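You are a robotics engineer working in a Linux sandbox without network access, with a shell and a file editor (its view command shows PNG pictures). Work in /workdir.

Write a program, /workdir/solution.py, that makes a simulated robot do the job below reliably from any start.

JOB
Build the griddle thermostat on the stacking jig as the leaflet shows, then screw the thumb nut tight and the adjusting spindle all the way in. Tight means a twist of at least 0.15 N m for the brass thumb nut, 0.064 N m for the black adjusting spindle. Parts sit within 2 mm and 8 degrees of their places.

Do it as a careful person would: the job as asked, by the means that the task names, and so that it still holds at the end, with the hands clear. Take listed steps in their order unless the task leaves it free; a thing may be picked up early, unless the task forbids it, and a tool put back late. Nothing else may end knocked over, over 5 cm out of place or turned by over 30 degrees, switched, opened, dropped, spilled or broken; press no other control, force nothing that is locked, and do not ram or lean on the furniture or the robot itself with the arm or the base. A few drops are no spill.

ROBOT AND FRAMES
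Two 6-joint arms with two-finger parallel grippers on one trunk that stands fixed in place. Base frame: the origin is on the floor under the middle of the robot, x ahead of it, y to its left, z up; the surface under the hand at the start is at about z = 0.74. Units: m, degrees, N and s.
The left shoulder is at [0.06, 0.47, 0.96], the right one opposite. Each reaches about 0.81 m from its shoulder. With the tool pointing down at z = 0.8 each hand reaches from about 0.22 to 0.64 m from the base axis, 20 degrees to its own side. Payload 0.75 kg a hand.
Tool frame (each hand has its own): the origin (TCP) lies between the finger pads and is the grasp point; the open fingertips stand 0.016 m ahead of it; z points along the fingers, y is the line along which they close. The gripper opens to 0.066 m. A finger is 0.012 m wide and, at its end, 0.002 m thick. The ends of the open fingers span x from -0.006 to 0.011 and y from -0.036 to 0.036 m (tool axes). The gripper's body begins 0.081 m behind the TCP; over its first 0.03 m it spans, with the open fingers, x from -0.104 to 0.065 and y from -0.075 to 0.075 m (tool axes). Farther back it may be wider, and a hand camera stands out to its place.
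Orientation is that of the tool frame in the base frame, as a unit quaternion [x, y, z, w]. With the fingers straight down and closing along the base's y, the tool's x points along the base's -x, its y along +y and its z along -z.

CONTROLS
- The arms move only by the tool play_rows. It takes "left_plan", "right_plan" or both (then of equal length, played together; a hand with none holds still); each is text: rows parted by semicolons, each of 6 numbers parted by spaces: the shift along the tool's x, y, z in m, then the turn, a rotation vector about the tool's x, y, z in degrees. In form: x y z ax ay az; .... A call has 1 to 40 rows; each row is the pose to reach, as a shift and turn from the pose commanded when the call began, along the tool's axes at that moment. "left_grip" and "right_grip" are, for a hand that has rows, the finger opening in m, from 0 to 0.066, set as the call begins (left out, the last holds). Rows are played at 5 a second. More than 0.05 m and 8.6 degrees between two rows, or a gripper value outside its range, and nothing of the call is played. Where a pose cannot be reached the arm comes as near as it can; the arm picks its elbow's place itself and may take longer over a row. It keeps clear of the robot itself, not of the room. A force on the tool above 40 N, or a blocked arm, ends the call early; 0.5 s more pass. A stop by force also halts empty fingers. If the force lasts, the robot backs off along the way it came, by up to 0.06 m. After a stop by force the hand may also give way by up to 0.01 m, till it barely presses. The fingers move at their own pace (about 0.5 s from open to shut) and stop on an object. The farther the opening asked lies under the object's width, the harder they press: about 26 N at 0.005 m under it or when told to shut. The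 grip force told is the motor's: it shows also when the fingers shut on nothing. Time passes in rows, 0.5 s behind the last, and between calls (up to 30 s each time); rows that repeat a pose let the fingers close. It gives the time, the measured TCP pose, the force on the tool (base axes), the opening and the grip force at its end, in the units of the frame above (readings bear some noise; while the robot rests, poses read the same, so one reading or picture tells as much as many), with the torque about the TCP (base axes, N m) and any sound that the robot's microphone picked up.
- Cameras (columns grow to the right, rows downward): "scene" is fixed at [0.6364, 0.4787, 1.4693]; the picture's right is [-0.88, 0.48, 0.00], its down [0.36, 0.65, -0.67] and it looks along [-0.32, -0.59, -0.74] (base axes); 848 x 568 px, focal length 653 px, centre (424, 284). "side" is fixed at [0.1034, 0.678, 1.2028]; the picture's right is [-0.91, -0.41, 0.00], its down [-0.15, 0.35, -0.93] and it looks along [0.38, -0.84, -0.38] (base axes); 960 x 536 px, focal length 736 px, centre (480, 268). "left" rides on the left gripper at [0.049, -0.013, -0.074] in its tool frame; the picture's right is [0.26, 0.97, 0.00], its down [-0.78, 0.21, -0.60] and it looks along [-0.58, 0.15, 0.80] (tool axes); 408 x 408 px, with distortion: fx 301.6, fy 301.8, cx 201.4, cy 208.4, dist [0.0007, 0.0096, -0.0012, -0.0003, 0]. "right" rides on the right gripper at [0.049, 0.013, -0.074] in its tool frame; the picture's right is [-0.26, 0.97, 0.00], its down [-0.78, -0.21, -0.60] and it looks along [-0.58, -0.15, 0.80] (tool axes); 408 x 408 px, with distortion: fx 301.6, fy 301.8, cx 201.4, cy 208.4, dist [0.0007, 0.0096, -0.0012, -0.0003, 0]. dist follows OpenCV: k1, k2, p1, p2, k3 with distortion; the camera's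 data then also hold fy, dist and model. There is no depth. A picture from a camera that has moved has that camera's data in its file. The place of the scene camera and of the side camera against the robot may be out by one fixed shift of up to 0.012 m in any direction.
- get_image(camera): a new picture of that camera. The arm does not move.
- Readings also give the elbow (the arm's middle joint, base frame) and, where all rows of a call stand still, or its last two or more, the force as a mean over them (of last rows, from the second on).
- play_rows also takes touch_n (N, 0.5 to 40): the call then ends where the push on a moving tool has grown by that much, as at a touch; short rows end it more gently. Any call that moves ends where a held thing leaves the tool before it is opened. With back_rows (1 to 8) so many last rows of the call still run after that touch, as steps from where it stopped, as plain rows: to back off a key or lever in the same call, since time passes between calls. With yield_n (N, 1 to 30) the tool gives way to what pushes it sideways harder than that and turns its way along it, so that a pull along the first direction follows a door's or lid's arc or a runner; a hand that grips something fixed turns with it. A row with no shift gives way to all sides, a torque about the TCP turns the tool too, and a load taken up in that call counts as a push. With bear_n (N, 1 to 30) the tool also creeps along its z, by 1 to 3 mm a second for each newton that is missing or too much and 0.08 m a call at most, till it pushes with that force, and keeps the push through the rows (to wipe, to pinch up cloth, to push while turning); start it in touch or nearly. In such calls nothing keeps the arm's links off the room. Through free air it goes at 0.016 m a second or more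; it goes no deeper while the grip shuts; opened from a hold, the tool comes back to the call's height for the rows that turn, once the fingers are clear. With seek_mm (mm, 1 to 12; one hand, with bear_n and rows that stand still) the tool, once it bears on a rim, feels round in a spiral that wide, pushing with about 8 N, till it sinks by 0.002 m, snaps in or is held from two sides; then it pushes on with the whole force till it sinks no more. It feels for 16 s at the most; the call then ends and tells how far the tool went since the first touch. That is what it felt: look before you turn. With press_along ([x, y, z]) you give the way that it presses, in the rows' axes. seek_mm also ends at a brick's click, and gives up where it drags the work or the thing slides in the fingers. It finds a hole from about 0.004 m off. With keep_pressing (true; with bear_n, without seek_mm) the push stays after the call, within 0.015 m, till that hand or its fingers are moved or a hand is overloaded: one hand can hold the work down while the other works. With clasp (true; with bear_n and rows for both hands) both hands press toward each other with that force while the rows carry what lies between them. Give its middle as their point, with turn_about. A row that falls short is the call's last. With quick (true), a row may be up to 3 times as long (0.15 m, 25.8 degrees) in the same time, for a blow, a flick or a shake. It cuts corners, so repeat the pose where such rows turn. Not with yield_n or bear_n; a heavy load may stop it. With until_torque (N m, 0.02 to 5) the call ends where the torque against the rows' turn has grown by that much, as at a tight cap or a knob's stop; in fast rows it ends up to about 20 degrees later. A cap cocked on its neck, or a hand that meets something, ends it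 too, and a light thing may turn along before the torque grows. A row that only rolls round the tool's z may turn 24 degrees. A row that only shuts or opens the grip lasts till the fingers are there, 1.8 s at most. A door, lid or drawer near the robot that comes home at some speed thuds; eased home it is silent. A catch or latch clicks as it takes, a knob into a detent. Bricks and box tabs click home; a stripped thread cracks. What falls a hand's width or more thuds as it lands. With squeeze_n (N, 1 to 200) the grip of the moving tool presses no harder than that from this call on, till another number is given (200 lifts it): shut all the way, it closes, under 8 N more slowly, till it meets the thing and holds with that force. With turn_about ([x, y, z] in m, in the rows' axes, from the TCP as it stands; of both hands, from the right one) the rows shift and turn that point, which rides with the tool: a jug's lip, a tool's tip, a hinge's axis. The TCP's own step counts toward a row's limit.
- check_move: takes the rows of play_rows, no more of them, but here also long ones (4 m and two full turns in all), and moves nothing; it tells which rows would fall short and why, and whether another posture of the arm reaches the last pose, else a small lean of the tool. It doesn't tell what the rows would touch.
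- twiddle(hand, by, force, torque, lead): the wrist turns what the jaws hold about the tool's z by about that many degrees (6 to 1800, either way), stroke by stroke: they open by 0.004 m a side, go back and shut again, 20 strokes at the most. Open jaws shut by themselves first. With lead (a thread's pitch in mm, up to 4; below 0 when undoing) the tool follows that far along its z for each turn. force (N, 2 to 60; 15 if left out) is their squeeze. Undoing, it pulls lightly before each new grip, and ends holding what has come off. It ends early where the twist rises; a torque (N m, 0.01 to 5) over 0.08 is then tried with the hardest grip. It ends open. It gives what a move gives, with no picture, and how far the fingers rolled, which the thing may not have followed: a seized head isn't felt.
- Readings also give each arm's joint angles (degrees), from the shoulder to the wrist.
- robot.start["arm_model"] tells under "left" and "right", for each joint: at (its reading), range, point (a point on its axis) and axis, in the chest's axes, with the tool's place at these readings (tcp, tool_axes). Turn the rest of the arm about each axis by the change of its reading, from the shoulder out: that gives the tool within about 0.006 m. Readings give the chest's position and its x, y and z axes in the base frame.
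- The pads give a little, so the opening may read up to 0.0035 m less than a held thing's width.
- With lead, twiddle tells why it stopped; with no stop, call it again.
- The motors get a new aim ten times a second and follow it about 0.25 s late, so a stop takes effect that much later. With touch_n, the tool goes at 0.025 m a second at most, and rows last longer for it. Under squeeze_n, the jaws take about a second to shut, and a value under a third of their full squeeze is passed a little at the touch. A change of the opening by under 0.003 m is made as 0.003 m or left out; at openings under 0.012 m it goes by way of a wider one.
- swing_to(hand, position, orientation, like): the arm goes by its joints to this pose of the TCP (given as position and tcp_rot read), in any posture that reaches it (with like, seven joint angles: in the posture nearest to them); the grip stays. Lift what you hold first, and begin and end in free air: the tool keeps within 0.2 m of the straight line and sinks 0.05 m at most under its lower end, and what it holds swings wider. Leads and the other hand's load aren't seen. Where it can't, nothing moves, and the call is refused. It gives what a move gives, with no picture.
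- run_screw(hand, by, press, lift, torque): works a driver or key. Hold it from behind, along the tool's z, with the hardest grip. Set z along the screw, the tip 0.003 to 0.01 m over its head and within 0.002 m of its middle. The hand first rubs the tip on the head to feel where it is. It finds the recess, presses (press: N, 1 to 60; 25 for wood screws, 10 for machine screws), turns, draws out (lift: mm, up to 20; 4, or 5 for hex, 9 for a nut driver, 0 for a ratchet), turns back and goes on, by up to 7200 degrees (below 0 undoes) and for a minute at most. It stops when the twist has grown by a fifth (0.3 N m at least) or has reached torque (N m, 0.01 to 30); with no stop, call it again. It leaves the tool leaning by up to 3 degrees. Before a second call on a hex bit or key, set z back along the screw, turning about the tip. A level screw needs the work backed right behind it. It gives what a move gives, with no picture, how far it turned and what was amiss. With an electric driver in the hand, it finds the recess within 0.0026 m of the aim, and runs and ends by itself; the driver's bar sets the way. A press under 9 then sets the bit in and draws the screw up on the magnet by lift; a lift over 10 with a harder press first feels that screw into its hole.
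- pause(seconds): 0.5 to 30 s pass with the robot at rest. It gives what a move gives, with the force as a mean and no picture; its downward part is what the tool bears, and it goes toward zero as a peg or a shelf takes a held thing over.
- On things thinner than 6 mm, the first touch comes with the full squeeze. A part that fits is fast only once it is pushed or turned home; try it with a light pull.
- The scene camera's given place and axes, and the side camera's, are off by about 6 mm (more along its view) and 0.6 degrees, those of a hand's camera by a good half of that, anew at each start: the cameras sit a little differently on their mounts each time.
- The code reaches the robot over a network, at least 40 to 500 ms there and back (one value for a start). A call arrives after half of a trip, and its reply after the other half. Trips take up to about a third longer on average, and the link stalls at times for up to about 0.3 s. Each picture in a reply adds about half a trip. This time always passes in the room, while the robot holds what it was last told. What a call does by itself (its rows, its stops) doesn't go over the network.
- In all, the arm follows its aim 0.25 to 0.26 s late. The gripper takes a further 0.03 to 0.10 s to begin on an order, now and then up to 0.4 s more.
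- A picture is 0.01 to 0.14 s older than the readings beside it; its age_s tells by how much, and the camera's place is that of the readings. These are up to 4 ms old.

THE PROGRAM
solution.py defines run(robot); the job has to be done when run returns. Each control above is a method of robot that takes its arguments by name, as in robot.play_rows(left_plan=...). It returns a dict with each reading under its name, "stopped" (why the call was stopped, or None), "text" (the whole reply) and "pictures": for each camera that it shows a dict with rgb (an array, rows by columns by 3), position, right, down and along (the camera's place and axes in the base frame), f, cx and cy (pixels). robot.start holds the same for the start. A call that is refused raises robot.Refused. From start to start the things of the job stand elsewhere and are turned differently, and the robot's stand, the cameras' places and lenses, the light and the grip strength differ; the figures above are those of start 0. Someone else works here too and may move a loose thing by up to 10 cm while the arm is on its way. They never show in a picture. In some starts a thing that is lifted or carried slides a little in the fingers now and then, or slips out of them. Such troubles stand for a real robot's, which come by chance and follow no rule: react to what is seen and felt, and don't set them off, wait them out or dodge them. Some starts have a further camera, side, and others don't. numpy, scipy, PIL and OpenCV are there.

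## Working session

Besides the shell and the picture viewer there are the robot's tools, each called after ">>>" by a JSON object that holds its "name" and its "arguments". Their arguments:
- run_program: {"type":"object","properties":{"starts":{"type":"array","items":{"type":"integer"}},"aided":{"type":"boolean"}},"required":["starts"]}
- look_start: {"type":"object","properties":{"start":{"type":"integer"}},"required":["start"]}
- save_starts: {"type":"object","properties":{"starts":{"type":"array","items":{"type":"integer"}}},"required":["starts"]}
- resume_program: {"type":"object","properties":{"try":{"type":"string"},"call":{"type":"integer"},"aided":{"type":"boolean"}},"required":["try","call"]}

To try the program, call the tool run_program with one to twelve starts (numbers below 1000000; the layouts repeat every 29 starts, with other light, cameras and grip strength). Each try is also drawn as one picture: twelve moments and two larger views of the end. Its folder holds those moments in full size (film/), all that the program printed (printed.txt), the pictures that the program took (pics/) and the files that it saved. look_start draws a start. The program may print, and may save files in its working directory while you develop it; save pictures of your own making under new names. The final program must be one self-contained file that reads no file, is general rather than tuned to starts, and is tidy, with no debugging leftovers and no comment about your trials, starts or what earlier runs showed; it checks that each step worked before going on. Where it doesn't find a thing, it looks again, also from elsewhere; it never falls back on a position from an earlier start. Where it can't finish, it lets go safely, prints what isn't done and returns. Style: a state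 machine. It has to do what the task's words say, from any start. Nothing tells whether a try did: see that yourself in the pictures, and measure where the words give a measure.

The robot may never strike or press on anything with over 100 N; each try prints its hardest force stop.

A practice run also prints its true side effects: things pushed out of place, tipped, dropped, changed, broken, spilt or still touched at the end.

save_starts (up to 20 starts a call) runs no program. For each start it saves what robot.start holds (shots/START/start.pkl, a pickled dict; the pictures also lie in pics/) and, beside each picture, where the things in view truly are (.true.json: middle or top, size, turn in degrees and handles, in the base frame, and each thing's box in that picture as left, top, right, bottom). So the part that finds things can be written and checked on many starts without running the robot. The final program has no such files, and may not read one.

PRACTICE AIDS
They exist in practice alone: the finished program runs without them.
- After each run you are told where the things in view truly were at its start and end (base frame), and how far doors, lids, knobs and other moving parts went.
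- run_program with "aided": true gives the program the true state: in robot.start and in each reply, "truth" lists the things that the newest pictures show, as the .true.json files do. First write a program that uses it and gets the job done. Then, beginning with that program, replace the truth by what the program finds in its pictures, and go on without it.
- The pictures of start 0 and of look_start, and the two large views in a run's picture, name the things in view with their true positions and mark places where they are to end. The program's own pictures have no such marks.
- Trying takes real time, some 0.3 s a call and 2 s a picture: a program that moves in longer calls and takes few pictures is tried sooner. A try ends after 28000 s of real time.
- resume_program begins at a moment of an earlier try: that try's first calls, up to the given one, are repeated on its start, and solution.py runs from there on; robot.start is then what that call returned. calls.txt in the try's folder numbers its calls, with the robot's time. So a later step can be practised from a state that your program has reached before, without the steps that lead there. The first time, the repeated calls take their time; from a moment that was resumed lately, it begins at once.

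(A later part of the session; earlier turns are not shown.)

```bash
cd /workdir && cat src/a_base.py src/b_shape.py src/c_view.py src/d_things.py
```

```text
import itertools

import cv2
import numpy as np
from scipy.spatial import ConvexHull
from scipy.spatial.transform import Rotation

MM = 0.001
DEG = np.pi / 180
UP = np.array([0.0, 0.0, 1.0])
TABLE_Z = 0.74
PLATFORM_X, PLATFORM_Z = 0.18, 0.833


# ---------------------------------------------------------------- poses

def rot_x(a):
    c, s = np.cos(a), np.sin(a)
    return np.array([[1, 0, 0], [0, c, -s], [0, s, c]])


def rot_y(a):
    c, s = np.cos(a), np.sin(a)
    return np.array([[c, 0, s], [0, 1, 0], [-s, 0, c]])


def rot_z(a):
    c, s = np.cos(a), np.sin(a)
    return np.array([[c, -s, 0], [s, c, 0], [0, 0, 1]])


def rot_exp(w):
    return cv2.Rodrigues(np.array(w, float))[0]


def rot_log(R):
    return Rotation.from_matrix(R).as_rotvec()


def cross(a, b):
    a, b = np.asarray(a), np.asarray(b)
    return np.stack([a[..., 1] * b[..., 2] - a[..., 2] * b[..., 1],
                     a[..., 2] * b[..., 0] - a[..., 0] * b[..., 2],
                     a[..., 0] * b[..., 1] - a[..., 1] * b[..., 0]], -1)


def norm(v):
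    return np.sqrt(np.sum(np.square(v), -1))


def unit(v):
    return v / (norm(v)[..., None] + 1e-12)


def wrap(a):
    return (a + np.pi) % (2 * np.pi) - np.pi


def pose(p=(0, 0, 0), R=np.eye(3)):
    T = np.eye(4)
    T[:3, :3], T[:3, 3] = R, p
    return T


def inv(T):
    return pose(-T[:3, :3].T @ T[:3, 3], T[:3, :3].T)


def apply(T, P):
    return np.asarray(P) @ T[:3, :3].T + T[:3, 3]


def spread_over(poses, P):
    """The points as they lie at each of several poses."""
    return np.asarray(P) @ poses[..., :3, :3].swapaxes(-1, -2) + poses[..., None, :3, 3]


def shifted(T, d):
    return pose(T[:3, 3] + d, T[:3, :3])


def nudged(T, d):
    """T shifted by d[:3] and turned about its own origin by d[3:], in the outer frame's axes."""
    return pose(T[:3, 3] + d[:3], rot_exp(d[3:]) @ T[:3, :3])


def gap(A, B):
    """The nudge that takes pose B to pose A."""
    return np.r_[A[:3, 3] - B[:3, 3], rot_log(A[:3, :3] @ B[:3, :3].T)]


def turned_about(T, centre, R):
    return pose(centre + R @ (T[:3, 3] - centre), R @ T[:3, :3])


def nudged_about(T, centre, d):
    return shifted(turned_about(T, centre, rot_exp(d[3:])), d[:3])


def yaw_of(T):
    return np.arctan2(T[1, 0], T[0, 0])


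def tilt_of(T):
    return np.arccos(np.clip(T[2, 2], -1, 1))


def skew(v):
    return np.array([[0, -v[2], v[1]], [v[2], 0, -v[0]], [-v[1], v[0], 0]])
# ---------------------------------------------------------------- solid shapes

class Block:
    """A box, given by its spans in mm. With other spans for its top, it tapers."""

    def __init__(self, x, y, z, stuff, top=None):
        spans = ((x, y), top or (x, y))
        self.corner = np.array([[[[spans[k][0][i], spans[k][1][j], z[k]] for k in (0, 1)]
                                 for j in (0, 1)] for i in (0, 1)]) * MM
        self.stuff, self.rim = stuff, self.corner.reshape(-1, 3)
        self.sides = [np.take(self.corner, end, axis) for axis in range(3) for end in (0, 1)]
        N = unit(np.array([cross(f[1, 1] - f[0, 0], f[0, 1] - f[1, 0]) for f in self.sides]) / MM ** 2)
        middles = np.array([f.mean((0, 1)) for f in self.sides])
        self.N = N * np.sign(np.sum(N * (middles - middles.mean(0)), 1))[:, None]
        self.d = np.sum(self.N * middles, 1)

    def depth(self, P):
        """How far points lie outside (negative inside)."""
        d = P @ self.N.T - self.d
        d = np.maximum(d[..., ::2], d[..., 1::2])
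        return norm(np.maximum(d, 0)) + np.minimum(d.max(-1), 0)

    def span(self, P, D):
        """Where the rays P + t D enter and leave."""
        rate = D @ self.N.T
        t = (self.d - P @ self.N.T) / np.where(np.abs(rate) < 1e-9, 1e-9, rate)
        return np.where(rate <= -1e-9, t, -9).max(-1), np.where(rate > -1e-9, t, 9).min(-1)

    def edges(self, step):
        """Per edge: points, and the normals of the two faces that meet there."""
        for (i, j), a, b in itertools.product(((0, 1), (0, 2), (1, 2)), (0, 1), (0, 1)):
            start, end = np.take(self.sides[2 * i + a], b, j - 1)
            n = int(norm(end - start) / step + 0.63)
            P = start + (end - start) * (np.arange(n)[:, None] + 0.5) / max(n, 1)
            yield P, np.tile(self.N[2 * i + a], (n, 1)), np.tile(self.N[2 * j + b], (n, 1))

    def faces(self, step):
        for f, N in zip(self.sides, self.N):
            n, m = (int(norm(d).max() / step + 0.99) for d in (f[1] - f[0], f[:, 1] - f[:, 0]))
            u, v = ((np.arange(k)[:, None] + 0.5) / k for k in (n, m))
            rows = f[0] + (f[1] - f[0]) * u[:, None]
            P = (rows[:, :1] + (rows[:, 1:] - rows[:, :1]) * v).reshape(-1, 3)
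            yield P, np.tile(N, (len(P), 1))


class Rod:
    """An upright cylinder or blunt cone, given in mm. As a bore it is cut out of a shape."""

    def __init__(self, d, z, stuff=None, at=(0, 0)):
        self.r0, self.r1 = np.broadcast_to(d, 2) * MM / 2
        self.z0, self.z1 = np.array(z) * MM
        self.at = np.array(at) * MM
        self.stuff = stuff
        self.rim = np.r_[self.circle(self.r0, self.z0, self.r0 / 2)[0], self.circle(self.r1, self.z1, self.r1 / 2)[0]]

    def radius(self, z):
        return self.r0 + (self.r1 - self.r0) * np.clip((z - self.z0) / (self.z1 - self.z0), 0, 1)

    def depth(self, P):
        z = P[..., 2]
        a, b = norm(P[..., :2] - self.at) - self.radius(z), np.maximum(self.z0 - z, z - self.z1)
        return np.hypot(np.maximum(a, 0), np.maximum(b, 0)) + np.minimum(np.maximum(a, b), 0)

    def span(self, P, D, radius=None):
        r = radius or min(self.r0, self.r1) * 0.7 + max(self.r0, self.r1) * 0.3
        x, y = P[:, 0] - self.at[0], P[:, 1] - self.at[1]
        a = D[:, 0] ** 2 + D[:, 1] ** 2 + 1e-12
        b = x * D[:, 0] + y * D[:, 1]
        root = np.sqrt(np.maximum(b * b - a * (x * x + y * y - r * r), 0))
        dz = np.where(np.abs(D[:, 2]) < 1e-9, 1e-9, D[:, 2])
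        t0, t1 = (self.z0 - P[:, 2]) / dz, (self.z1 - P[:, 2]) / dz
        return np.maximum((-b - root) / a, np.minimum(t0, t1)), np.minimum((-b + root) / a, np.maximum(t0, t1))

    def circle(self, r, z, step):
        n = max(6, int(2 * np.pi * r / step + 0.63))
        a = (np.arange(n) + 0.5) * 2 * np.pi / n
        out = np.stack([np.cos(a), np.sin(a), 0 * a], 1)
        return np.r_[self.at, z] + out * r, out

    def edges(self, step):
        for r, z, s in ((self.r0, self.z0, -1), (self.r1, self.z1, 1)):
            P, out = self.circle(r, z, step)
            yield P, out, np.tile(s * UP, (len(P), 1))

    def levels(self, step):
        n = int((self.z1 - self.z0) / step + 0.63)
        return self.z0 + (self.z1 - self.z0) * (np.arange(n) + 0.5) / max(n, 1)

    def faces(self, step):
        for z in self.levels(step):
            yield self.circle(self.radius(z), z, step)
        for r, z, s in ((self.r0, self.z0, -1), (self.r1, self.z1, 1)):
            for ring in np.arange(r - min(step, r) * 0.55, 0, -step * 0.8):
                P = self.circle(ring, z, step)[0]
                yield P, np.tile(s * UP, (len(P), 1))


class Shape:
    """Blocks and rods less bores, with sample points on the edges and faces."""

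    def __init__(self, solids, bores=(), marks=(), step=1.3):
        self.solids, self.bores, self.step = solids, bores, step * MM
        found = [self._edge(*e, s.stuff, 1) for s in solids for e in s.edges(self.step)]
        found += [self._edge(*e, None, -1) for b in bores for e in b.edges(self.step)]
        for mark in marks:
            P, out = mark.circle(mark.r1, mark.z1, self.step)
            found.append((P, cross(UP, out), out, np.tile(UP, (len(P), 1)), np.ones(len(P))))
        self.P, self.T, self.N1, self.N2, self.W = (np.concatenate(c) for c in zip(*found))
        self.flanks = [(s.at, z, s.radius(z), (s.r1 - s.r0) / (s.z1 - s.z0))
                       for s in solids if isinstance(s, Rod) for z in s.levels(self.step)]
        self.flanks = [np.array(c) for c in zip(*self.flanks)]
        skin = [(P, N, np.full(len(P), s.stuff)) for s in solids for P, N in s.faces(1.6 * self.step)]
        P, N, stuff = (np.concatenate(c) for c in zip(*skin))
        keep = (self.depth(P + 0.2 * MM * N) > 0) & (self.depth(P - 0.2 * MM * N) < 0)
        for mark in marks:
            keep &= mark.depth(P) > MM
        self.skin, self.skin_normal, self.skin_stuff = P[keep], N[keep], stuff[keep]
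        self.hull = self.P[ConvexHull(self.P).vertices]
        self.centre = (self.P.min(0) + self.P.max(0)) / 2
        self.reach = norm(self.P - self.centre).max()

    def _edge(self, P, A, B, stuff, side):
        """Keeps the samples of a primitive's edge that are an edge of the whole shape."""
        A = A * side
        filled = sum(self.depth(P + 0.12 * MM * (i * A + j * B)) < 0 for i in (-1, 1) for j in (-1, 1))
        keep = (filled == 1) | (filled == 3)
        weight = np.where(filled == 1, 1.0, 0.25)
        B = np.where((filled == 3)[:, None], -B, B)
        return P[keep], unit(cross(A, B))[keep], A[keep], B[keep], weight[keep]

    def depth(self, P, bored=True):
        d = np.min([s.depth(P) for s in self.solids], 0)
        for b in self.bores if bored else ():
            d = np.maximum(d, -b.depth(P))
        return d

    def hides(self, P, eye):
        """Which of the points are hidden from the eye by this shape, all in its own frame."""
        D = unit(eye - P)
        hidden = np.zeros(len(P), bool)
        near = np.flatnonzero(norm(cross(self.centre - P, D)) < self.reach)
        if len(near):
            P, D = P[near], D[near]
            holes = [b.span(P, D, max(b.r0, b.r1)) for b in self.bores]
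            for s in self.solids:
                a, b = s.span(P, D)
                a = np.maximum(a, 0)
                hit = b - a > 0.25 * MM
                for c, d in holes:
                    hit &= (c > a + 0.25 * MM) | (d < b - 0.25 * MM)
                hidden[near] |= hit
        return hidden

    def outline(self, eye, up):
        """Edge samples as seen from the eye: points, tangents, weights and outward directions."""
        D = unit(eye - self.P)
        a, b = np.sum(D * self.N1, 1), np.sum(D * self.N2, 1)
        P, T, out = self.P, self.T, (self.N1 + self.N2) * ((a > 0) != (b > 0))[:, None]
        W = self.W * np.where(np.minimum(self.N1 @ up, self.N2 @ up) < -0.8, 0.12, 1)
        keep = (a > 0) | (b > 0)
        if self.flanks:
            at, z, r, slope = self.flanks
            to_eye = eye[:2] - at
            c = (r + slope * (eye[2] - z)) / (norm(to_eye) + 1e-9)
            for s in (-1, 1):
                ang = np.arctan2(to_eye[:, 1], to_eye[:, 0]) + s * np.arccos(np.clip(c, -1, 1))
                radial = np.c_[np.cos(ang), np.sin(ang), 0 * ang]
                Q = np.c_[at, z] + radial * r[:, None]
                P, T = np.r_[P, Q], np.r_[T, unit(UP + radial * slope[:, None])]
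                W, out = np.r_[W, np.ones(len(Q))], np.r_[out, radial]
                keep = np.r_[keep, np.abs(c) < 0.95]
        return P, T, W, out, keep
# ---------------------------------------------------------------- pictures and edge fitting

TO_OPPONENT = np.array([[0.33, 0.42, 0.25], [0.8, -0.8, 0.0], [0.3, 0.3, -0.6]], np.float32)
WAYS = 8


class View:
    """One picture, free of distortion, with the pose T of its camera."""

    def __init__(self, pic):
        self.f, self.c = pic['f'], np.array([pic['cx'], pic['cy']], float)
        rgb = np.ascontiguousarray(pic['rgb'][..., :3])
        self.h, self.w = rgb.shape[:2]
        if pic.get('dist') is not None:
            K = np.array([[self.f, 0, self.c[0]], [0, pic['fy'], self.c[1]], [0, 0, 1]])
            plain = np.array([[self.f, 0, self.c[0]], [0, self.f, self.c[1]], [0, 0, 1]])
            maps = cv2.initUndistortRectifyMap(K, np.array(pic['dist']), None, plain, (self.w, self.h), cv2.CV_32FC1)
            rgb = cv2.remap(rgb, *maps, cv2.INTER_CUBIC, borderMode=cv2.BORDER_REPLICATE)
        self.rgb = rgb
        u, _, vt = np.linalg.svd(np.array([pic['right'], pic['down'], pic['along']]).T)
        self.T = pose(pic['position'], u @ vt)
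        self._img = self._ways = None

    @property
    def img(self):
        if self._img is None:
            self._img = cv2.GaussianBlur(self.rgb.astype(np.float32) @ TO_OPPONENT.T, (0, 0), 0.6)
        return self._img

    @property
    def ways(self):
        """For each of a few directions, how clear an edge runs across it at each pixel (0 to 1)."""
        if self._ways is None:
            gx, gy = (cv2.Sobel(self.img, cv2.CV_32F, *d, scale=0.125) for d in ((1, 0), (0, 1)))
            xx, xy, yy = (gx * gx).sum(2), (gx * gy).sum(2), (gy * gy).sum(2)
            total = xx + yy + 1e-6
            strength = total / (total + 36)
            self._ways = np.empty((WAYS, self.h, self.w), np.float32)
            for k in range(WAYS):
                c, s = np.cos(k * np.pi / WAYS), np.sin(k * np.pi / WAYS)
                self._ways[k] = strength * ((c * c * xx + 2 * c * s * xy + s * s * yy) / total) ** 4
        return self._ways

    def forget(self):
        self._img = self._ways = None

    def project(self, P):
        C = (P - self.T[:3, 3]) @ self.T[:3, :3]
        return C[..., :2] / np.maximum(C[..., 2:], 1e-4) * self.f + self.c

    def ray(self, uv):
        xy = (np.asarray(uv, float) - self.c) / self.f
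        return unit(np.concatenate([xy, np.ones_like(xy[..., :1])], -1) @ self.T[:3, :3].T)

    def on_plane(self, uv, z):
        D = self.ray(uv)
        return self.T[:3, 3] + D * ((z - self.T[2, 3]) / np.minimum(D[..., 2], -1e-3))[..., None]

    def shows(self, uv, margin=2):
        return (uv >= margin).all(-1) & (uv[..., 0] < self.w - 1 - margin) & (uv[..., 1] < self.h - 1 - margin)


class Trace:
    """The edges that a shape at pose T shows in a view."""

    def __init__(self, view, shape, T, others=(), every=1):
        eye = view.T[:3, 3]
        own_eye = apply(inv(T), eye)
        P, tangent, weight, out, keep = shape.outline(own_eye, T[2, :3])
        index = np.flatnonzero(keep)[::every]
        index = index[view.shows(view.project(apply(T, P[index])))]
        index = index[~shape.hides(P[index] + 0.15 * MM * unit(own_eye - P[index]), own_eye)]
        for other, place in others:
            to_other = inv(place)
            index = index[~other.hides(apply(to_other @ T, P[index]), apply(to_other, eye))]
        self.view, self.index = view, index
        self.own, self.own_tangent, self.own_out, self.weight = P[index], tangent[index], out[index], weight[index]
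        self.place(T)

    def place(self, T):
        view = self.view
        self.P = apply(T, self.own)
        self.uv = view.project(self.P)
        along = view.project(self.P + 0.1 * MM * self.own_tangent @ T[:3, :3].T) - self.uv
        self.length = norm(along) / (0.1 * MM)
        self.normal = unit(along) @ np.array([[0, 1], [-1, 0]])

    def measure(self, spread):
        """Looks across each edge sample for the picture's edge: offsets in pixels, and trust in them."""
        view = self.view
        if not len(self.uv):
            return np.zeros(0), np.zeros(0)
        step = 0.5 if spread < 2.1 else 1.0
        s = np.arange(-np.ceil(2.2 * spread + 1.5), np.ceil(2.2 * spread + 1.5) + 0.1, step)
        at = (self.uv[:, None] + self.normal[:, None] * s[:, None]).astype(np.float32)
        side = (self.normal[:, None] @ np.array([[0, 0.9], [-0.9, 0]])).astype(np.float32)
        profile = sum(cv2.remap(view.img, at + k * side, None, cv2.INTER_LINEAR, borderMode=cv2.BORDER_REPLICATE)
                      for k in (-1, 0, 1)) / 3
        slope = norm(profile[:, 2:] - profile[:, :-2]) / (2 * step)
        a, b, c = slope[:, :-2], slope[:, 1:-1], slope[:, 2:]
        peak = (b >= a) & (b > c) & view.shows(at[:, 2:-2], 1)
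        where = s[2:-2] + step * np.clip(0.5 * (a - c) / np.minimum(a - 2 * b + c, -1e-6), -0.5, 0.5)
        odds = peak * b * b / (b * b + 36) * np.exp(-0.5 * (where / spread) ** 2)
        total = odds.sum(1) + 1e-9
        offset = (odds * where).sum(1) / total
        scatter = (odds * (where - offset[:, None]) ** 2).sum(1) / total
        self.match = odds.max(1)
        return offset, self.weight * total / (total + 0.25) / (1 + 4 * scatter / spread ** 2)

    def slopes(self):
        """Pixels across the edge for each metre that a sample moves, in the base frame."""
        view = self.view
        C = (self.P - view.T[:3, 3]) @ view.T[:3, :3]
        g = np.c_[self.normal, -np.sum(self.normal * C[:, :2], 1) / C[:, 2]] * (view.f / C[:, 2:])
        return g @ view.T[:3, :3].T

    def jacobian(self, centre):
        """Pixels across the edge for a nudge of the shape about this centre."""
        g = self.slopes()
        return np.c_[g, cross(self.P - centre, g)]


def best_shift(trace, reach, doubt):
    """The shift of the traced edges in their picture that matches best, and the match (0 to 1)."""
    view = trace.view
    shown = view.shows(trace.uv)
    uv, normal, weight = trace.uv[shown], trace.normal[shown], trace.weight[shown]
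    if weight.sum() < 6:
        return np.zeros(2), 0.0
    ways = np.pad(view.ways, ((0, 0), (reach, reach + 1), (reach, reach + 1)), constant_values=0.1)
    way = np.round(np.arctan2(normal[:, 1], normal[:, 0]) / np.pi * WAYS).astype(int) % WAYS
    score = np.zeros((2 * reach + 1, 2 * reach + 1), np.float32)
    for (u, v), k, w in zip((uv + 0.5).astype(int), way, weight):
        score += w * ways[k, v:v + 2 * reach + 1, u:u + 2 * reach + 1]
    score = cv2.GaussianBlur(score, (0, 0), 1.0)
    far = (np.arange(-reach, reach + 1) / doubt) ** 2
    v, u = np.unravel_index((score / (1 + 0.03 * (far + far[:, None]))).argmax(), score.shape)
    return np.array([u - reach, v - reach], float), score[v, u] / weight.sum()
# ---------------------------------------------------------------- the parts and fixtures (mm)

STEEL, BRASS, COPPER, WHITE, BROWN, BLACK, CREAM, BLUED, TABLE = range(9)


def screws(x0, x1, y, z):
    return [Rod(7.4, (z - 1, z + 0.1), at=(x, side * (y - 7))) for x in (x0 + 7, x1 - 7) for side in (-1, 1)]


def pin(d, height, cone, at):
    return [Rod(d, (0, height), STEEL, at), Rod((d, 2), (height, height + cone), STEEL, at)]


def strip(x0, x1, thick, stuff):
    return [Block((x0, x1), (-8, 8), (0, thick), stuff), Rod(20, (0, thick), stuff)]


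def spring(tail, contact, stuff):
    return Shape(strip(0, 50, 1.1, stuff) + [Block((tail, 0), (-5, 5), (0, 1.1), stuff),
                                             Block((tail, tail + 1.1), (-5, 5), (1.1, 11), stuff),
                                             Rod(7, contact, STEEL, (44, 0))], [Rod(12.4, (0, 1.1))])


def finger(side):
    def y(*span):
        return sorted(0.4 + side * v for v in span)
    return Shape([Block((-22.6, 19.5), y(6, 26.5), (-40, 16), BLACK, top=((-1.5, 8.3), y(0, 1.5)))], step=1.5)


def finger_root(side):
    return Shape([Block((-24, 27), sorted((side * 9, side * 70)), (-70, -42), BLACK,
                        top=((-24, 25), sorted((side * 6, side * 70))))], step=12)


SHAPES = {
    'jig': Shape([Block((-46, 78), (-29, 29), (-14, 0), STEEL)] + pin(5, 5.6, 2, (-22, 0))
                 + pin(6, 22.5, 3, (26, -11.6)) + pin(6, 22.5, 3, (26, 11.6)), marks=screws(-46, 78, 29, 0), step=2),
    'rack': Shape([Block((-62, 62), (-68, 68), (0, 8), CREAM), Block((-27, -21), (-54, 54), (8, 17), CREAM),
                   Block((11, 17), (-54, 54), (8, 17), CREAM)], marks=screws(-62, 62, 68, 8), step=2.5),
    'tray': Shape([Block((-70, 70), (-50, 50), (0, 8), CREAM), Block((-21, -15), (-40, -12), (8, 17), CREAM),
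                   Block((25, 31), (-40, -12), (8, 17), CREAM), Rod(5.2, (8, 16), CREAM, (-38, 22)),
                   Rod(14, (8, 30), CREAM, (32, 22))], [Rod(7, (8, 30), at=(32, 22))],
                  marks=screws(-70, 70, 50, 8), step=2.5),
    'leaflet': Shape([Block((-210, 210), (-96, 96), (0, 265), WHITE, top=((-210, 210), (50, 54)))], step=12),
    'platform': Shape([Block((-200, 180), (-640, 640), (770, 833), BLACK)], step=40),
    'bracket': Shape(strip(-30, 62, 2.5, STEEL) + [Rod(6, (2.5, 43), STEEL), Rod((6, 4.4), (43, 44), STEEL),
                                                   Block((59.5, 62), (-12, 12), (0, 30.1), STEEL),
                                                   Block((59.5, 62), (-12, -8.6), (30.1, 35), STEEL),
                                                   Block((59.5, 62), (8.6, 12), (30.1, 35), STEEL)],
                     [Rod(5.6, (0, 2.5), at=(-22, 0))]),
    'bimetal': Shape(strip(0, 50, 1.2, BLUED) + [Rod(7, (1.2, 9), WHITE, (44, 0))], [Rod(6.4, (0, 1.2))]),
    'brass': spring(-35, (1.1, 4.8), BRASS),
    'copper': spring(-26, (-3.8, 0), COPPER),
    'bridge': Shape(strip(0, 66, 2.4, STEEL) + [Rod(14.6, (2.4, 11.6), BRASS, (44, 0))],
                    [Rod(6.7, (0, 2.4)), Rod(6, (0, 11.6), at=(44, 0))]),
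    'tube': Shape([Rod(11.8, (0, 26), BROWN)], [Rod(6.4, (0, 26))]),
    'ring': Shape([Rod(22, (0, 8), WHITE)], [Rod(12.3, (0, 8))]),
    'nut': Shape([Rod(13, (0, 3), BRASS), Rod(23.6, (3, 13), BRASS)], [Rod(6.9, (0, 13))]),
    'spindle': Shape([Rod(4.8, (0, 5), WHITE), Rod(5.2, (5, 18), STEEL), Rod(11, (18, 24), STEEL),
                      Rod(25, (24, 36), BLACK)]),
}
FIXTURES, STRIPS = ('jig', 'rack', 'tray'), ('bimetal', 'brass', 'copper', 'bridge')
ROUND, TWO_ENDED = ('tube', 'ring', 'nut', 'spindle'), ('tube', 'ring')
FINGERS = {side: (finger(side), finger_root(side)) for side in (-1, 1)}


def resting(kind, pitch, roll=0):
    R = rot_y(pitch * DEG) @ rot_x(roll * DEG)
    return pose([0, 0, TABLE_Z - (SHAPES[kind].P @ R[2]).min()], R)


RESTS = {kind: [resting(kind, *np.atleast_1d(turn)) for turn in turns] for kind, turns in {
    'jig': (0,), 'rack': (0,), 'tray': (0,), 'leaflet': (0,), 'bracket': (0, (-2, 90), (-2, -90)),
    'bimetal': (0, 188.8), 'brass': (0, 175.6), 'copper': (-3.3, 172.5), 'bridge': (0, 191.1, (2, 98), (2, -98)),
    'tube': (0, 90), 'ring': (0, 90), 'nut': (0, 180, 90), 'spindle': (67, 180)}.items()}


def rest_like(kind, T):
    """The pose of rest on the table that is most nearly the same way up as T."""
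    if kind in ROUND:
        up = abs(T[2, 2]) if kind in TWO_ENDED else T[2, 2]
        return min(RESTS[kind], key=lambda R: abs(np.arccos(np.clip(up, -1, 1)) - tilt_of(R)))
    return max(RESTS[kind], key=lambda R: R[2, :3] @ T[2, :3])
```

```bash
cd /workdir && cat src/e_belief.py src/f_arm.py
```

```text
# ---------------------------------------------------------------- what is believed of arms and things

def spread_of(shift, turn):
    """Six standard deviations from mm and degrees, each given as one number or as three."""
    return np.r_[np.broadcast_to(shift, 3) * MM, np.broadcast_to(turn, 3) * DEG]


def lever(arm):
    """Carries a nudge over to a point that lies this far from its centre."""
    A = np.eye(6)
    A[:3, 3:] = -skew(arm)
    return A


def both(R):
    return np.kron(np.eye(2), R)


class Thing:
    """A part or fixture. Its pose is kept in the base frame, or in the tool frame while it is held."""

    def __init__(self, kind, T):
        self.kind, self.shape = kind, SHAPES[kind]
        self.own, self.holder, self.at, self.fixed = T, None, None, kind not in GRIPS

    @property
    def T(self):
        return self.holder.tool @ self.own if self.holder else self.own

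    def state(self):
        return self.own

    def set(self, state, d):
        self.own = nudged(state, d)


class Belief:
    """One Gaussian over the errors of both arms and the poses of all things, fed with pictures."""

    SLOTS = 18
    TRACE_NOISE = np.diag(spread_of(0.08, 0.12) ** 2)

    def __init__(self, arms):
        self.arms, self.things = arms, []
        self.P = np.eye(len(arms) * 24 + self.SLOTS * 6)
        self.first = np.ones(len(self.P))
        for k, arm in enumerate(arms):
            arm.at = np.arange(24) + 24 * k
            self.reset(arm.at, arm.DOUBT)
            arm.belief = self

    def reset(self, at, sigma):
        self.P[at], self.P[:, at] = 0, 0
        self.P[at, at] = self.first[at] = sigma ** 2

    def soften(self):
        """Forgets most of what the pictures told, so that they can be fitted once more."""
        self.P = np.linalg.inv(0.1 * np.linalg.inv(self.P) + np.diag(0.9 / self.first))

    def add(self, thing, sigma):
        used = {t.at[0] for t in self.things}
        thing.at = np.arange(6) + next(k for k in range(48, len(self.P), 6) if k not in used)
        self.things.append(thing)
        self.reset(thing.at, sigma)
        return thing

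    def drop(self, thing):
        self.things.remove(thing)
        self.reset(thing.at, np.ones(6))

    def put(self, thing, T, sigma, holder=None, on=None):
        """Sets a thing's pose anew: held in a hand, resting on another thing, or alone."""
        thing.own, thing.holder = T, holder
        self.reset(thing.at, sigma)
        if on is not None:
            A = lever(T[:3, 3] - on.T[:3, 3])
            self.P[thing.at] += A @ self.P[on.at]
            self.P[:, thing.at] += self.P[:, on.at] @ A.T

    def loosen(self, thing, sigma):
        self.P[thing.at, thing.at] += sigma ** 2

    def fade(self, at, keep, sigma):
        self.P[at] *= keep
        self.P[:, at] *= keep
        self.P[at, at] += (1 - keep ** 2) * sigma ** 2

    def effect(self, thing, holder, point):
        """How the unknowns nudge a thing, or the hand that holds it, about a point."""
        A = np.zeros((6, len(self.P)))
        if holder:
            A[:, holder.at] = holder.effect(point)
        if thing:
            A[:, thing.at] = lever(point - thing.T[:3, 3]) @ both(holder.tool[:3, :3] if holder else np.eye(3))
        return A

    def bodies(self):
        """All that may show in a picture: shape, pose, thing and holder."""
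        found = [(t.shape, t.T, t, t.holder) for t in self.things]
        for arm in self.arms:
            for side, shapes in FINGERS.items():
                found += [(s, arm.finger_pose(side), None, arm) for s in shapes]
        return found

    def traces(self, view, arm):
        bodies = self.bodies()
        eye = view.T[:3, 3]
        near = [k for k, (shape, T, _, _) in enumerate(bodies)
                if unit(apply(T, shape.centre) - eye) @ view.T[:3, 2]
                > np.cos(0.8 + np.arcsin(min(1, shape.reach / norm(apply(T, shape.centre) - eye))))]
        found = []
        for k in near:
            shape, T, thing, holder = bodies[k]
            if norm(T[:3, 3] - eye) > 0.45 or shape.step > 0.01:
                continue
            trace = Trace(view, shape, T, [bodies[j][:2] for j in near if j != k])
            if thing is None:
                trace.weight = 1.0 * ((trace.own[:, 2] > -0.022) & (norm(trace.own_out) > 0))
            if np.count_nonzero(trace.weight > 0.5) >= 6:
                trace.body, trace.thing, trace.centre = k, thing, trace.P.mean(0)
                trace.A = self.effect(thing, holder, trace.centre) - arm.camera_effect(trace.centre, len(self.P))
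                found.append(trace)
        return found

    def align(self, view, arm, thing, T):
        """Takes in, roughly, that a picture shows a thing at this pose as reckoned from the view's."""
        centre = apply(thing.T, thing.shape.centre)
        seen = arm.camera @ inv(view.T) @ T
        sideways = np.linalg.svd([centre - arm.camera[:3, 3]])[2][1:]
        pick = np.r_[np.c_[sideways, np.zeros((2, 3))], [[0, 0, 0, 0, 0, 1]]]
        A = pick @ (self.effect(thing, None, centre) - arm.camera_effect(centre, len(self.P)))
        to_centre = pose(thing.shape.centre)
        gain = self.P @ A.T @ np.linalg.inv(A @ self.P @ A.T + np.diag([2 * MM, 2 * MM, DEG]) ** 2)
        d = gain @ pick @ gap(seen @ to_centre, thing.T @ to_centre)
        self.P = self.P - gain @ A @ self.P
        for node in self.arms + self.things:
            node.set(node.state(), d[node.at])

    def observe(self, view, arm):
        """Fits all that shows in a hand camera's picture. Gives each thing's match (0 to 1)."""
        nodes = self.arms + self.things
        states = [n.state() for n in nodes]

        def move_to(d):
            for node, state in zip(nodes, states):
                node.set(state, d[node.at])
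            view.T = arm.camera

        move_to(np.zeros(len(self.P)))
        d = self.first_guess(view, arm, move_to)
        traces = self.traces(view, arm)
        matches = {}
        for _ in range(2):
            d, H = self.settle(traces, d, move_to)
            matches.update({t.thing: t.quality for t in traces if t.thing})
            poor = [t for t in traces if t.quality < 0.3]
            if not poor:
                break
            traces = [t for t in traces if t not in poor]
        P = np.linalg.inv(H)
        self.P = (P + P.T) / 2
        view.forget()
        return matches

    def first_guess(self, view, arm, move_to):
        """Slides each outline over the picture as far as it may be off, the largest first."""
        P, d = self.P.copy(), np.zeros(len(self.P))
        traces = self.traces(view, arm)
        for trace in sorted(traces, key=lambda t: (t.thing is not None, -t.weight.sum())):
            C = (trace.centre - view.T[:3, 3]) @ view.T[:3, :3]
            A = np.c_[np.eye(2), -C[:2] / C[2]] @ view.T[:3, :3].T @ trace.A[:3] * view.f / C[2]
            doubt = np.sqrt(np.linalg.eigvalsh(A @ P @ A.T)[1])
            if doubt < 2:
                continue
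            trace.place(self.bodies()[trace.body][1])
            shift, match = best_shift(trace, int(min(3 * doubt, 55)), doubt)
            if match > 0.25:
                gain = P @ A.T @ np.linalg.inv(A @ P @ A.T + np.eye(2) * (1 + doubt / 15) ** 2)
                d, P = d + gain @ shift, P - gain @ A @ P
                move_to(d)
        self.guess = P
        return d

    def settle(self, traces, d, move_to):
        prior = np.linalg.inv(self.P)
        for t in traces:
            J = t.jacobian(t.centre)
            t.first = np.clip(1.5 * np.sqrt(np.mean(np.sum(J @ (t.A @ self.guess @ t.A.T) * J, 1))), 1.2, 6)
        for share in np.linspace(0, 1, 8):
            H, g = prior.copy(), -prior @ d
            bodies = self.bodies()
            for t in traces:
                t.place(bodies[t.body][1])
                spread = t.first * (0.8 / t.first) ** share
                offset, weight = t.measure(spread)
                J = t.jacobian(t.centre)
                weighted = J.T * (weight * 0.3 / spread ** 2)
                damp = np.linalg.inv(np.eye(6) + weighted @ J @ self.TRACE_NOISE)
                H += t.A.T @ damp @ weighted @ J @ t.A
                g += t.A.T @ damp @ weighted @ offset
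                t.quality = t.match @ t.weight / t.weight.sum()
            d = d + np.linalg.solve(H, g)
            move_to(d)
        return d, H
# ---------------------------------------------------------------- the arms

UPPER_ARM, FOREARM, HAND, ELBOW_SET = 0.30588, 0.3, 0.19975, 11.31 * DEG
LOW = np.array([-175, -104, 18, -175, -105, -175]) * DEG
HIGH = np.array([175, 70, 178, 175, 126, 175]) * DEG
EASY_LOW = np.array([-175, -104, 18, -175, 8, -175]) * DEG
FULL_OPEN = 0.066


class Stuck(Exception):
    """A move could not be made as it was planned."""


class Arm:
    """One arm: its readings, what is known of their errors, and moves that allow for sag and friction."""

    JOINT_DOUBT = np.array([1.5, 1.5, 2, 3, 3, 3]) * DEG
    LOCAL_DOUBT = spread_of(0.4, 0.1)
    DOUBT = np.r_[JOINT_DOUBT, spread_of(8, 0.5), spread_of(3.5, 0.5), LOCAL_DOUBT]

    def __init__(self, robot, name):
        self.robot, self.name = robot, name
        self.side = s = 1 if name == 'left' else -1
        self.shoulder = np.array([0.06, 0.47 * s, 0.96])
        axes = np.array([[0.256 * s, 0.9667, 0], [-0.7756, 0.2052 * s, -0.597], [-0.577, 0.153 * s, 0.802]])
        u, _, vt = np.linalg.svd(axes.T)
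        self.mount = pose([0.0486, -0.013 * s, -0.0738], u @ vt)
        self.offset, self.base, self.local = np.zeros(6), pose(self.shoulder), np.zeros(6)
        self.belief, self.q = None, None
        self.read(robot.start)
        self.aim = self.q.copy()

    # The geometry.

    def chain(self, q):
        """The joints' places and axes and the tool's pose, from the shoulder."""
        s = self.side
        A = rot_z(-s * q[0])
        elbow = A @ rot_y(q[1] + ELBOW_SET)[:, 2] * UPPER_ARM
        B = A @ rot_y(q[1] + q[2])
        wrist = elbow + B[:, 2] * FOREARM
        C = B @ rot_z(-s * q[3])
        R = C @ rot_y(q[4]) @ rot_z(-s * q[5])
        return (np.array([0 * UP, 0 * UP, elbow, elbow, wrist, wrist]),
                np.array([-s * UP, A[:, 1], A[:, 1], -s * B[:, 2], C[:, 1], -s * R[:, 2]]),
                pose(wrist + R[:, 2] * HAND, R))

    def tool_at(self, q):
        return nudged(self.base @ self.chain(q + self.offset)[2], self.local)

    def joints_for(self, T):
        """The readings at which the tool truly has this pose, or these poses; not a number out of reach."""
        back = inv(self.base)
        R = back[:3, :3] @ rot_exp(-self.local[3:]) @ T[..., :3, :3]
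        wrist = apply(back, T[..., :3, 3] - self.local[:3]) - R[..., 2] * HAND
        c = (norm(wrist) ** 2 - UPPER_ARM ** 2 - FOREARM ** 2) / (2 * UPPER_ARM * FOREARM)
        turn, bend = np.arctan2(wrist[..., 1], wrist[..., 0]), np.arccos(np.where(np.abs(c) < 1, c, np.nan))
        lift = (np.arctan2(norm(wrist[..., :2]), wrist[..., 2])
                - np.arctan2(FOREARM * np.sin(bend), UPPER_ARM + FOREARM * c))
        across = np.stack([-np.sin(turn), np.cos(turn), 0 * turn], -1)
        along = cross(across, UP) * np.sin(lift + bend)[..., None] + UP * np.cos(lift + bend)[..., None]
        M = np.stack([cross(across, along), across, along], -2) @ R
        s = -self.side
        q = np.stack([s * turn, lift - ELBOW_SET, bend + ELBOW_SET, s * np.arctan2(M[..., 1, 2], M[..., 0, 2]),
                      np.arccos(np.clip(M[..., 2, 2], -1, 1)), s * np.arctan2(M[..., 2, 1], -M[..., 2, 0])], -1)
        return wrap(q - self.offset)

    def ease(self, T):
        """How far, in degrees, the arm stays from its limits and from a straight wrist at these poses."""
        q = self.joints_for(T)
        return np.nan_to_num((np.minimum(q - EASY_LOW, HIGH - q) * [1, 3, 1, 1, 1, 1]).min(-1) / DEG, nan=-90)

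    def finger_pose(self, side):
        return self.tool @ pose([0, side * self.opening / 2, 0])

    @property
    def camera(self):
        return self.tool @ self.mount

    # The unknowns, as the belief handles them.

    def state(self):
        return self.offset, self.base, self.mount, self.local

    def set(self, state, d):
        self.offset, self.base = state[0] + d[:6], nudged(state[1], d[6:12])
        self.mount, self.local = nudged(state[2], d[12:18]), state[3] + d[18:]
        self.tool = self.tool_at(self.q)

    def effect(self, point):
        places, axes, _ = self.chain(self.q + self.offset)
        axes = axes @ self.base[:3, :3].T
        joints = np.c_[cross(axes, point - apply(self.base, places)), axes].T
        return np.c_[joints, lever(point - self.base[:3, 3]), np.zeros((6, 6)), lever(point - self.tool[:3, 3])]

    def camera_effect(self, point, size):
        A = np.zeros((6, size))
        A[:, self.at] = self.effect(point)
        A[:, self.at[12:18]] = lever(point - self.camera[:3, 3]) @ both(self.tool[:3, :3])
        return A

    # Readings and moves.

    def read(self, reply):
        """Takes the joint angles, refined by the finer reading of the tool's pose."""
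        q = np.delete(reply[self.name + '_joint angles'], 2) * DEG
        told = pose(reply[self.name + '_position'] - self.shoulder,
                    Rotation.from_quat(reply[self.name + '_tcp_rot']).as_matrix())
        places, axes, T = self.chain(q)
        weight = 1 / spread_of(0.03, 0.04)
        J = np.c_[cross(axes, T[:3, 3] - places), axes].T * weight[:, None]
        q = q + np.linalg.solve(J.T @ J + np.eye(6) / (0.04 * DEG) ** 2, J.T @ (gap(told, T) * weight))
        if self.belief:
            keep = np.exp(-norm(q - self.q) / (40 * DEG))
            self.local = self.local * keep
            self.belief.fade(self.at[18:], keep, self.LOCAL_DOUBT)
        self.q, self.tool, self.reply = q, self.tool_at(q), reply
        self.opening = reply[self.name + '_opening']

    def give(self, q):
        """For each joint: the aim's lead that bears the arm's weight, and the lead that friction takes."""
        places, axes, T = self.chain(q)
        elbow, wrist = places[2], places[4]
        masses = ((0.8, elbow * 0.7, 2), (0.7, elbow + (wrist - elbow) * 0.6, 4), (0.75, apply(T, [0, 0, -0.115]), 6))
        load = sum(np.sum(axes * cross(at - places, -9.81 * m * UP), 1) * (np.arange(6) < n) for m, at, n in masses)
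        sag = -load * np.array([0, 0.17, 0.16, 0.55, 0.55, 0])
        friction = np.array([0.25, 0.15, 0.15, 0.12, 0.12, 0.35]) + np.abs(load) * np.array([0, 0.087, 0.09, 0, 0, 0])
        return sag * DEG, friction * DEG

    def told(self, q):
        return shifted(self.chain(q)[2], self.shoulder)

    def anchor(self):
        """Makes the commanded pose known again, without moving."""
        self.aim = np.clip(self.q + self.give(self.q)[0], LOW + 0.01, HIGH - 0.01)
        T = self.told(self.aim)
        self.read(self.robot.swing_to(hand=self.name, position=T[:3, 3].tolist(),
                                      orientation=Rotation.from_matrix(T[:3, :3]).as_quat().tolist(),
                                      like=np.insert(self.aim / DEG, 2, 0).tolist()))

    def play(self, aims, grip=None, **options):
        """Plays joint aims as rows."""
        steps = [self.aim]
        for aim in np.clip(aims, LOW + 0.005, HIGH - 0.005):
            d = gap(self.told(aim), self.told(steps[-1]))
            n = int(max(norm(d[:3]) / 0.045, norm(d[3:]) / (8 * DEG))) + 1
            steps += list(np.linspace(steps[-1], aim, n + 1)[1:])
        if grip is not None:
            options[self.name + '_grip'] = float(np.clip(grip, 0, FULL_OPEN))
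        for k in range(1, len(steps), 40):
            back = inv(self.told(self.aim))
            rows = [back @ self.told(q) for q in steps[k:k + 40]]
            plan = ';'.join(' '.join('%.6f' % v for v in np.r_[T[:3, 3], rot_log(T[:3, :3]) / DEG]) for T in rows)
            self.read(self.robot.play_rows(**{self.name + '_plan': plan}, **options))
            self.aim, stopped = steps[k:k + 40][-1], self.reply['stopped']
            if stopped:
                self.anchor()
                raise Stuck(stopped)

    def follow(self, path, grip=None, wait=0, rest=True, **options):
        """Takes the joints along a path, after some rows of waiting. With rest, they are left so as not to creep."""
        aims, last = [self.aim] * wait, self.q
        for q in path:
            sag, friction = self.give(q)
            aims.append(q + sag + friction * np.clip((q - last) / (0.04 * DEG), -1, 1))
            last = q
        aims += [aims[-1]] * 2
        if rest and last[2] > 38 * DEG:
            aims.append(last + sag)
        self.play(aims, grip, **options)

    def path_through(self, tools):
        path = self.joints_for(np.array(tools))
        if not np.abs(np.diff(np.r_[[self.q], path], axis=0)).max() < 50 * DEG:
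            raise Stuck('out of reach')
        return path

    def glide(self, T, step=0.008, **options):
        """Takes the tool along a straight line."""
        d = gap(T, self.tool)
        n = int(max(norm(d[:3]) / step, norm(d[3:]) / (5 * DEG))) + 1
        self.follow(self.path_through([nudged(self.tool, d * k / n) for k in range(1, n + 1)]), **options)

    def jaws(self, opening, **options):
        self.play([self.aim] * 4, opening, **options)

    def view(self):
        view = View(self.robot.get_image(camera=self.name)['pictures'][self.name])
        view.T = self.camera
        return view
```

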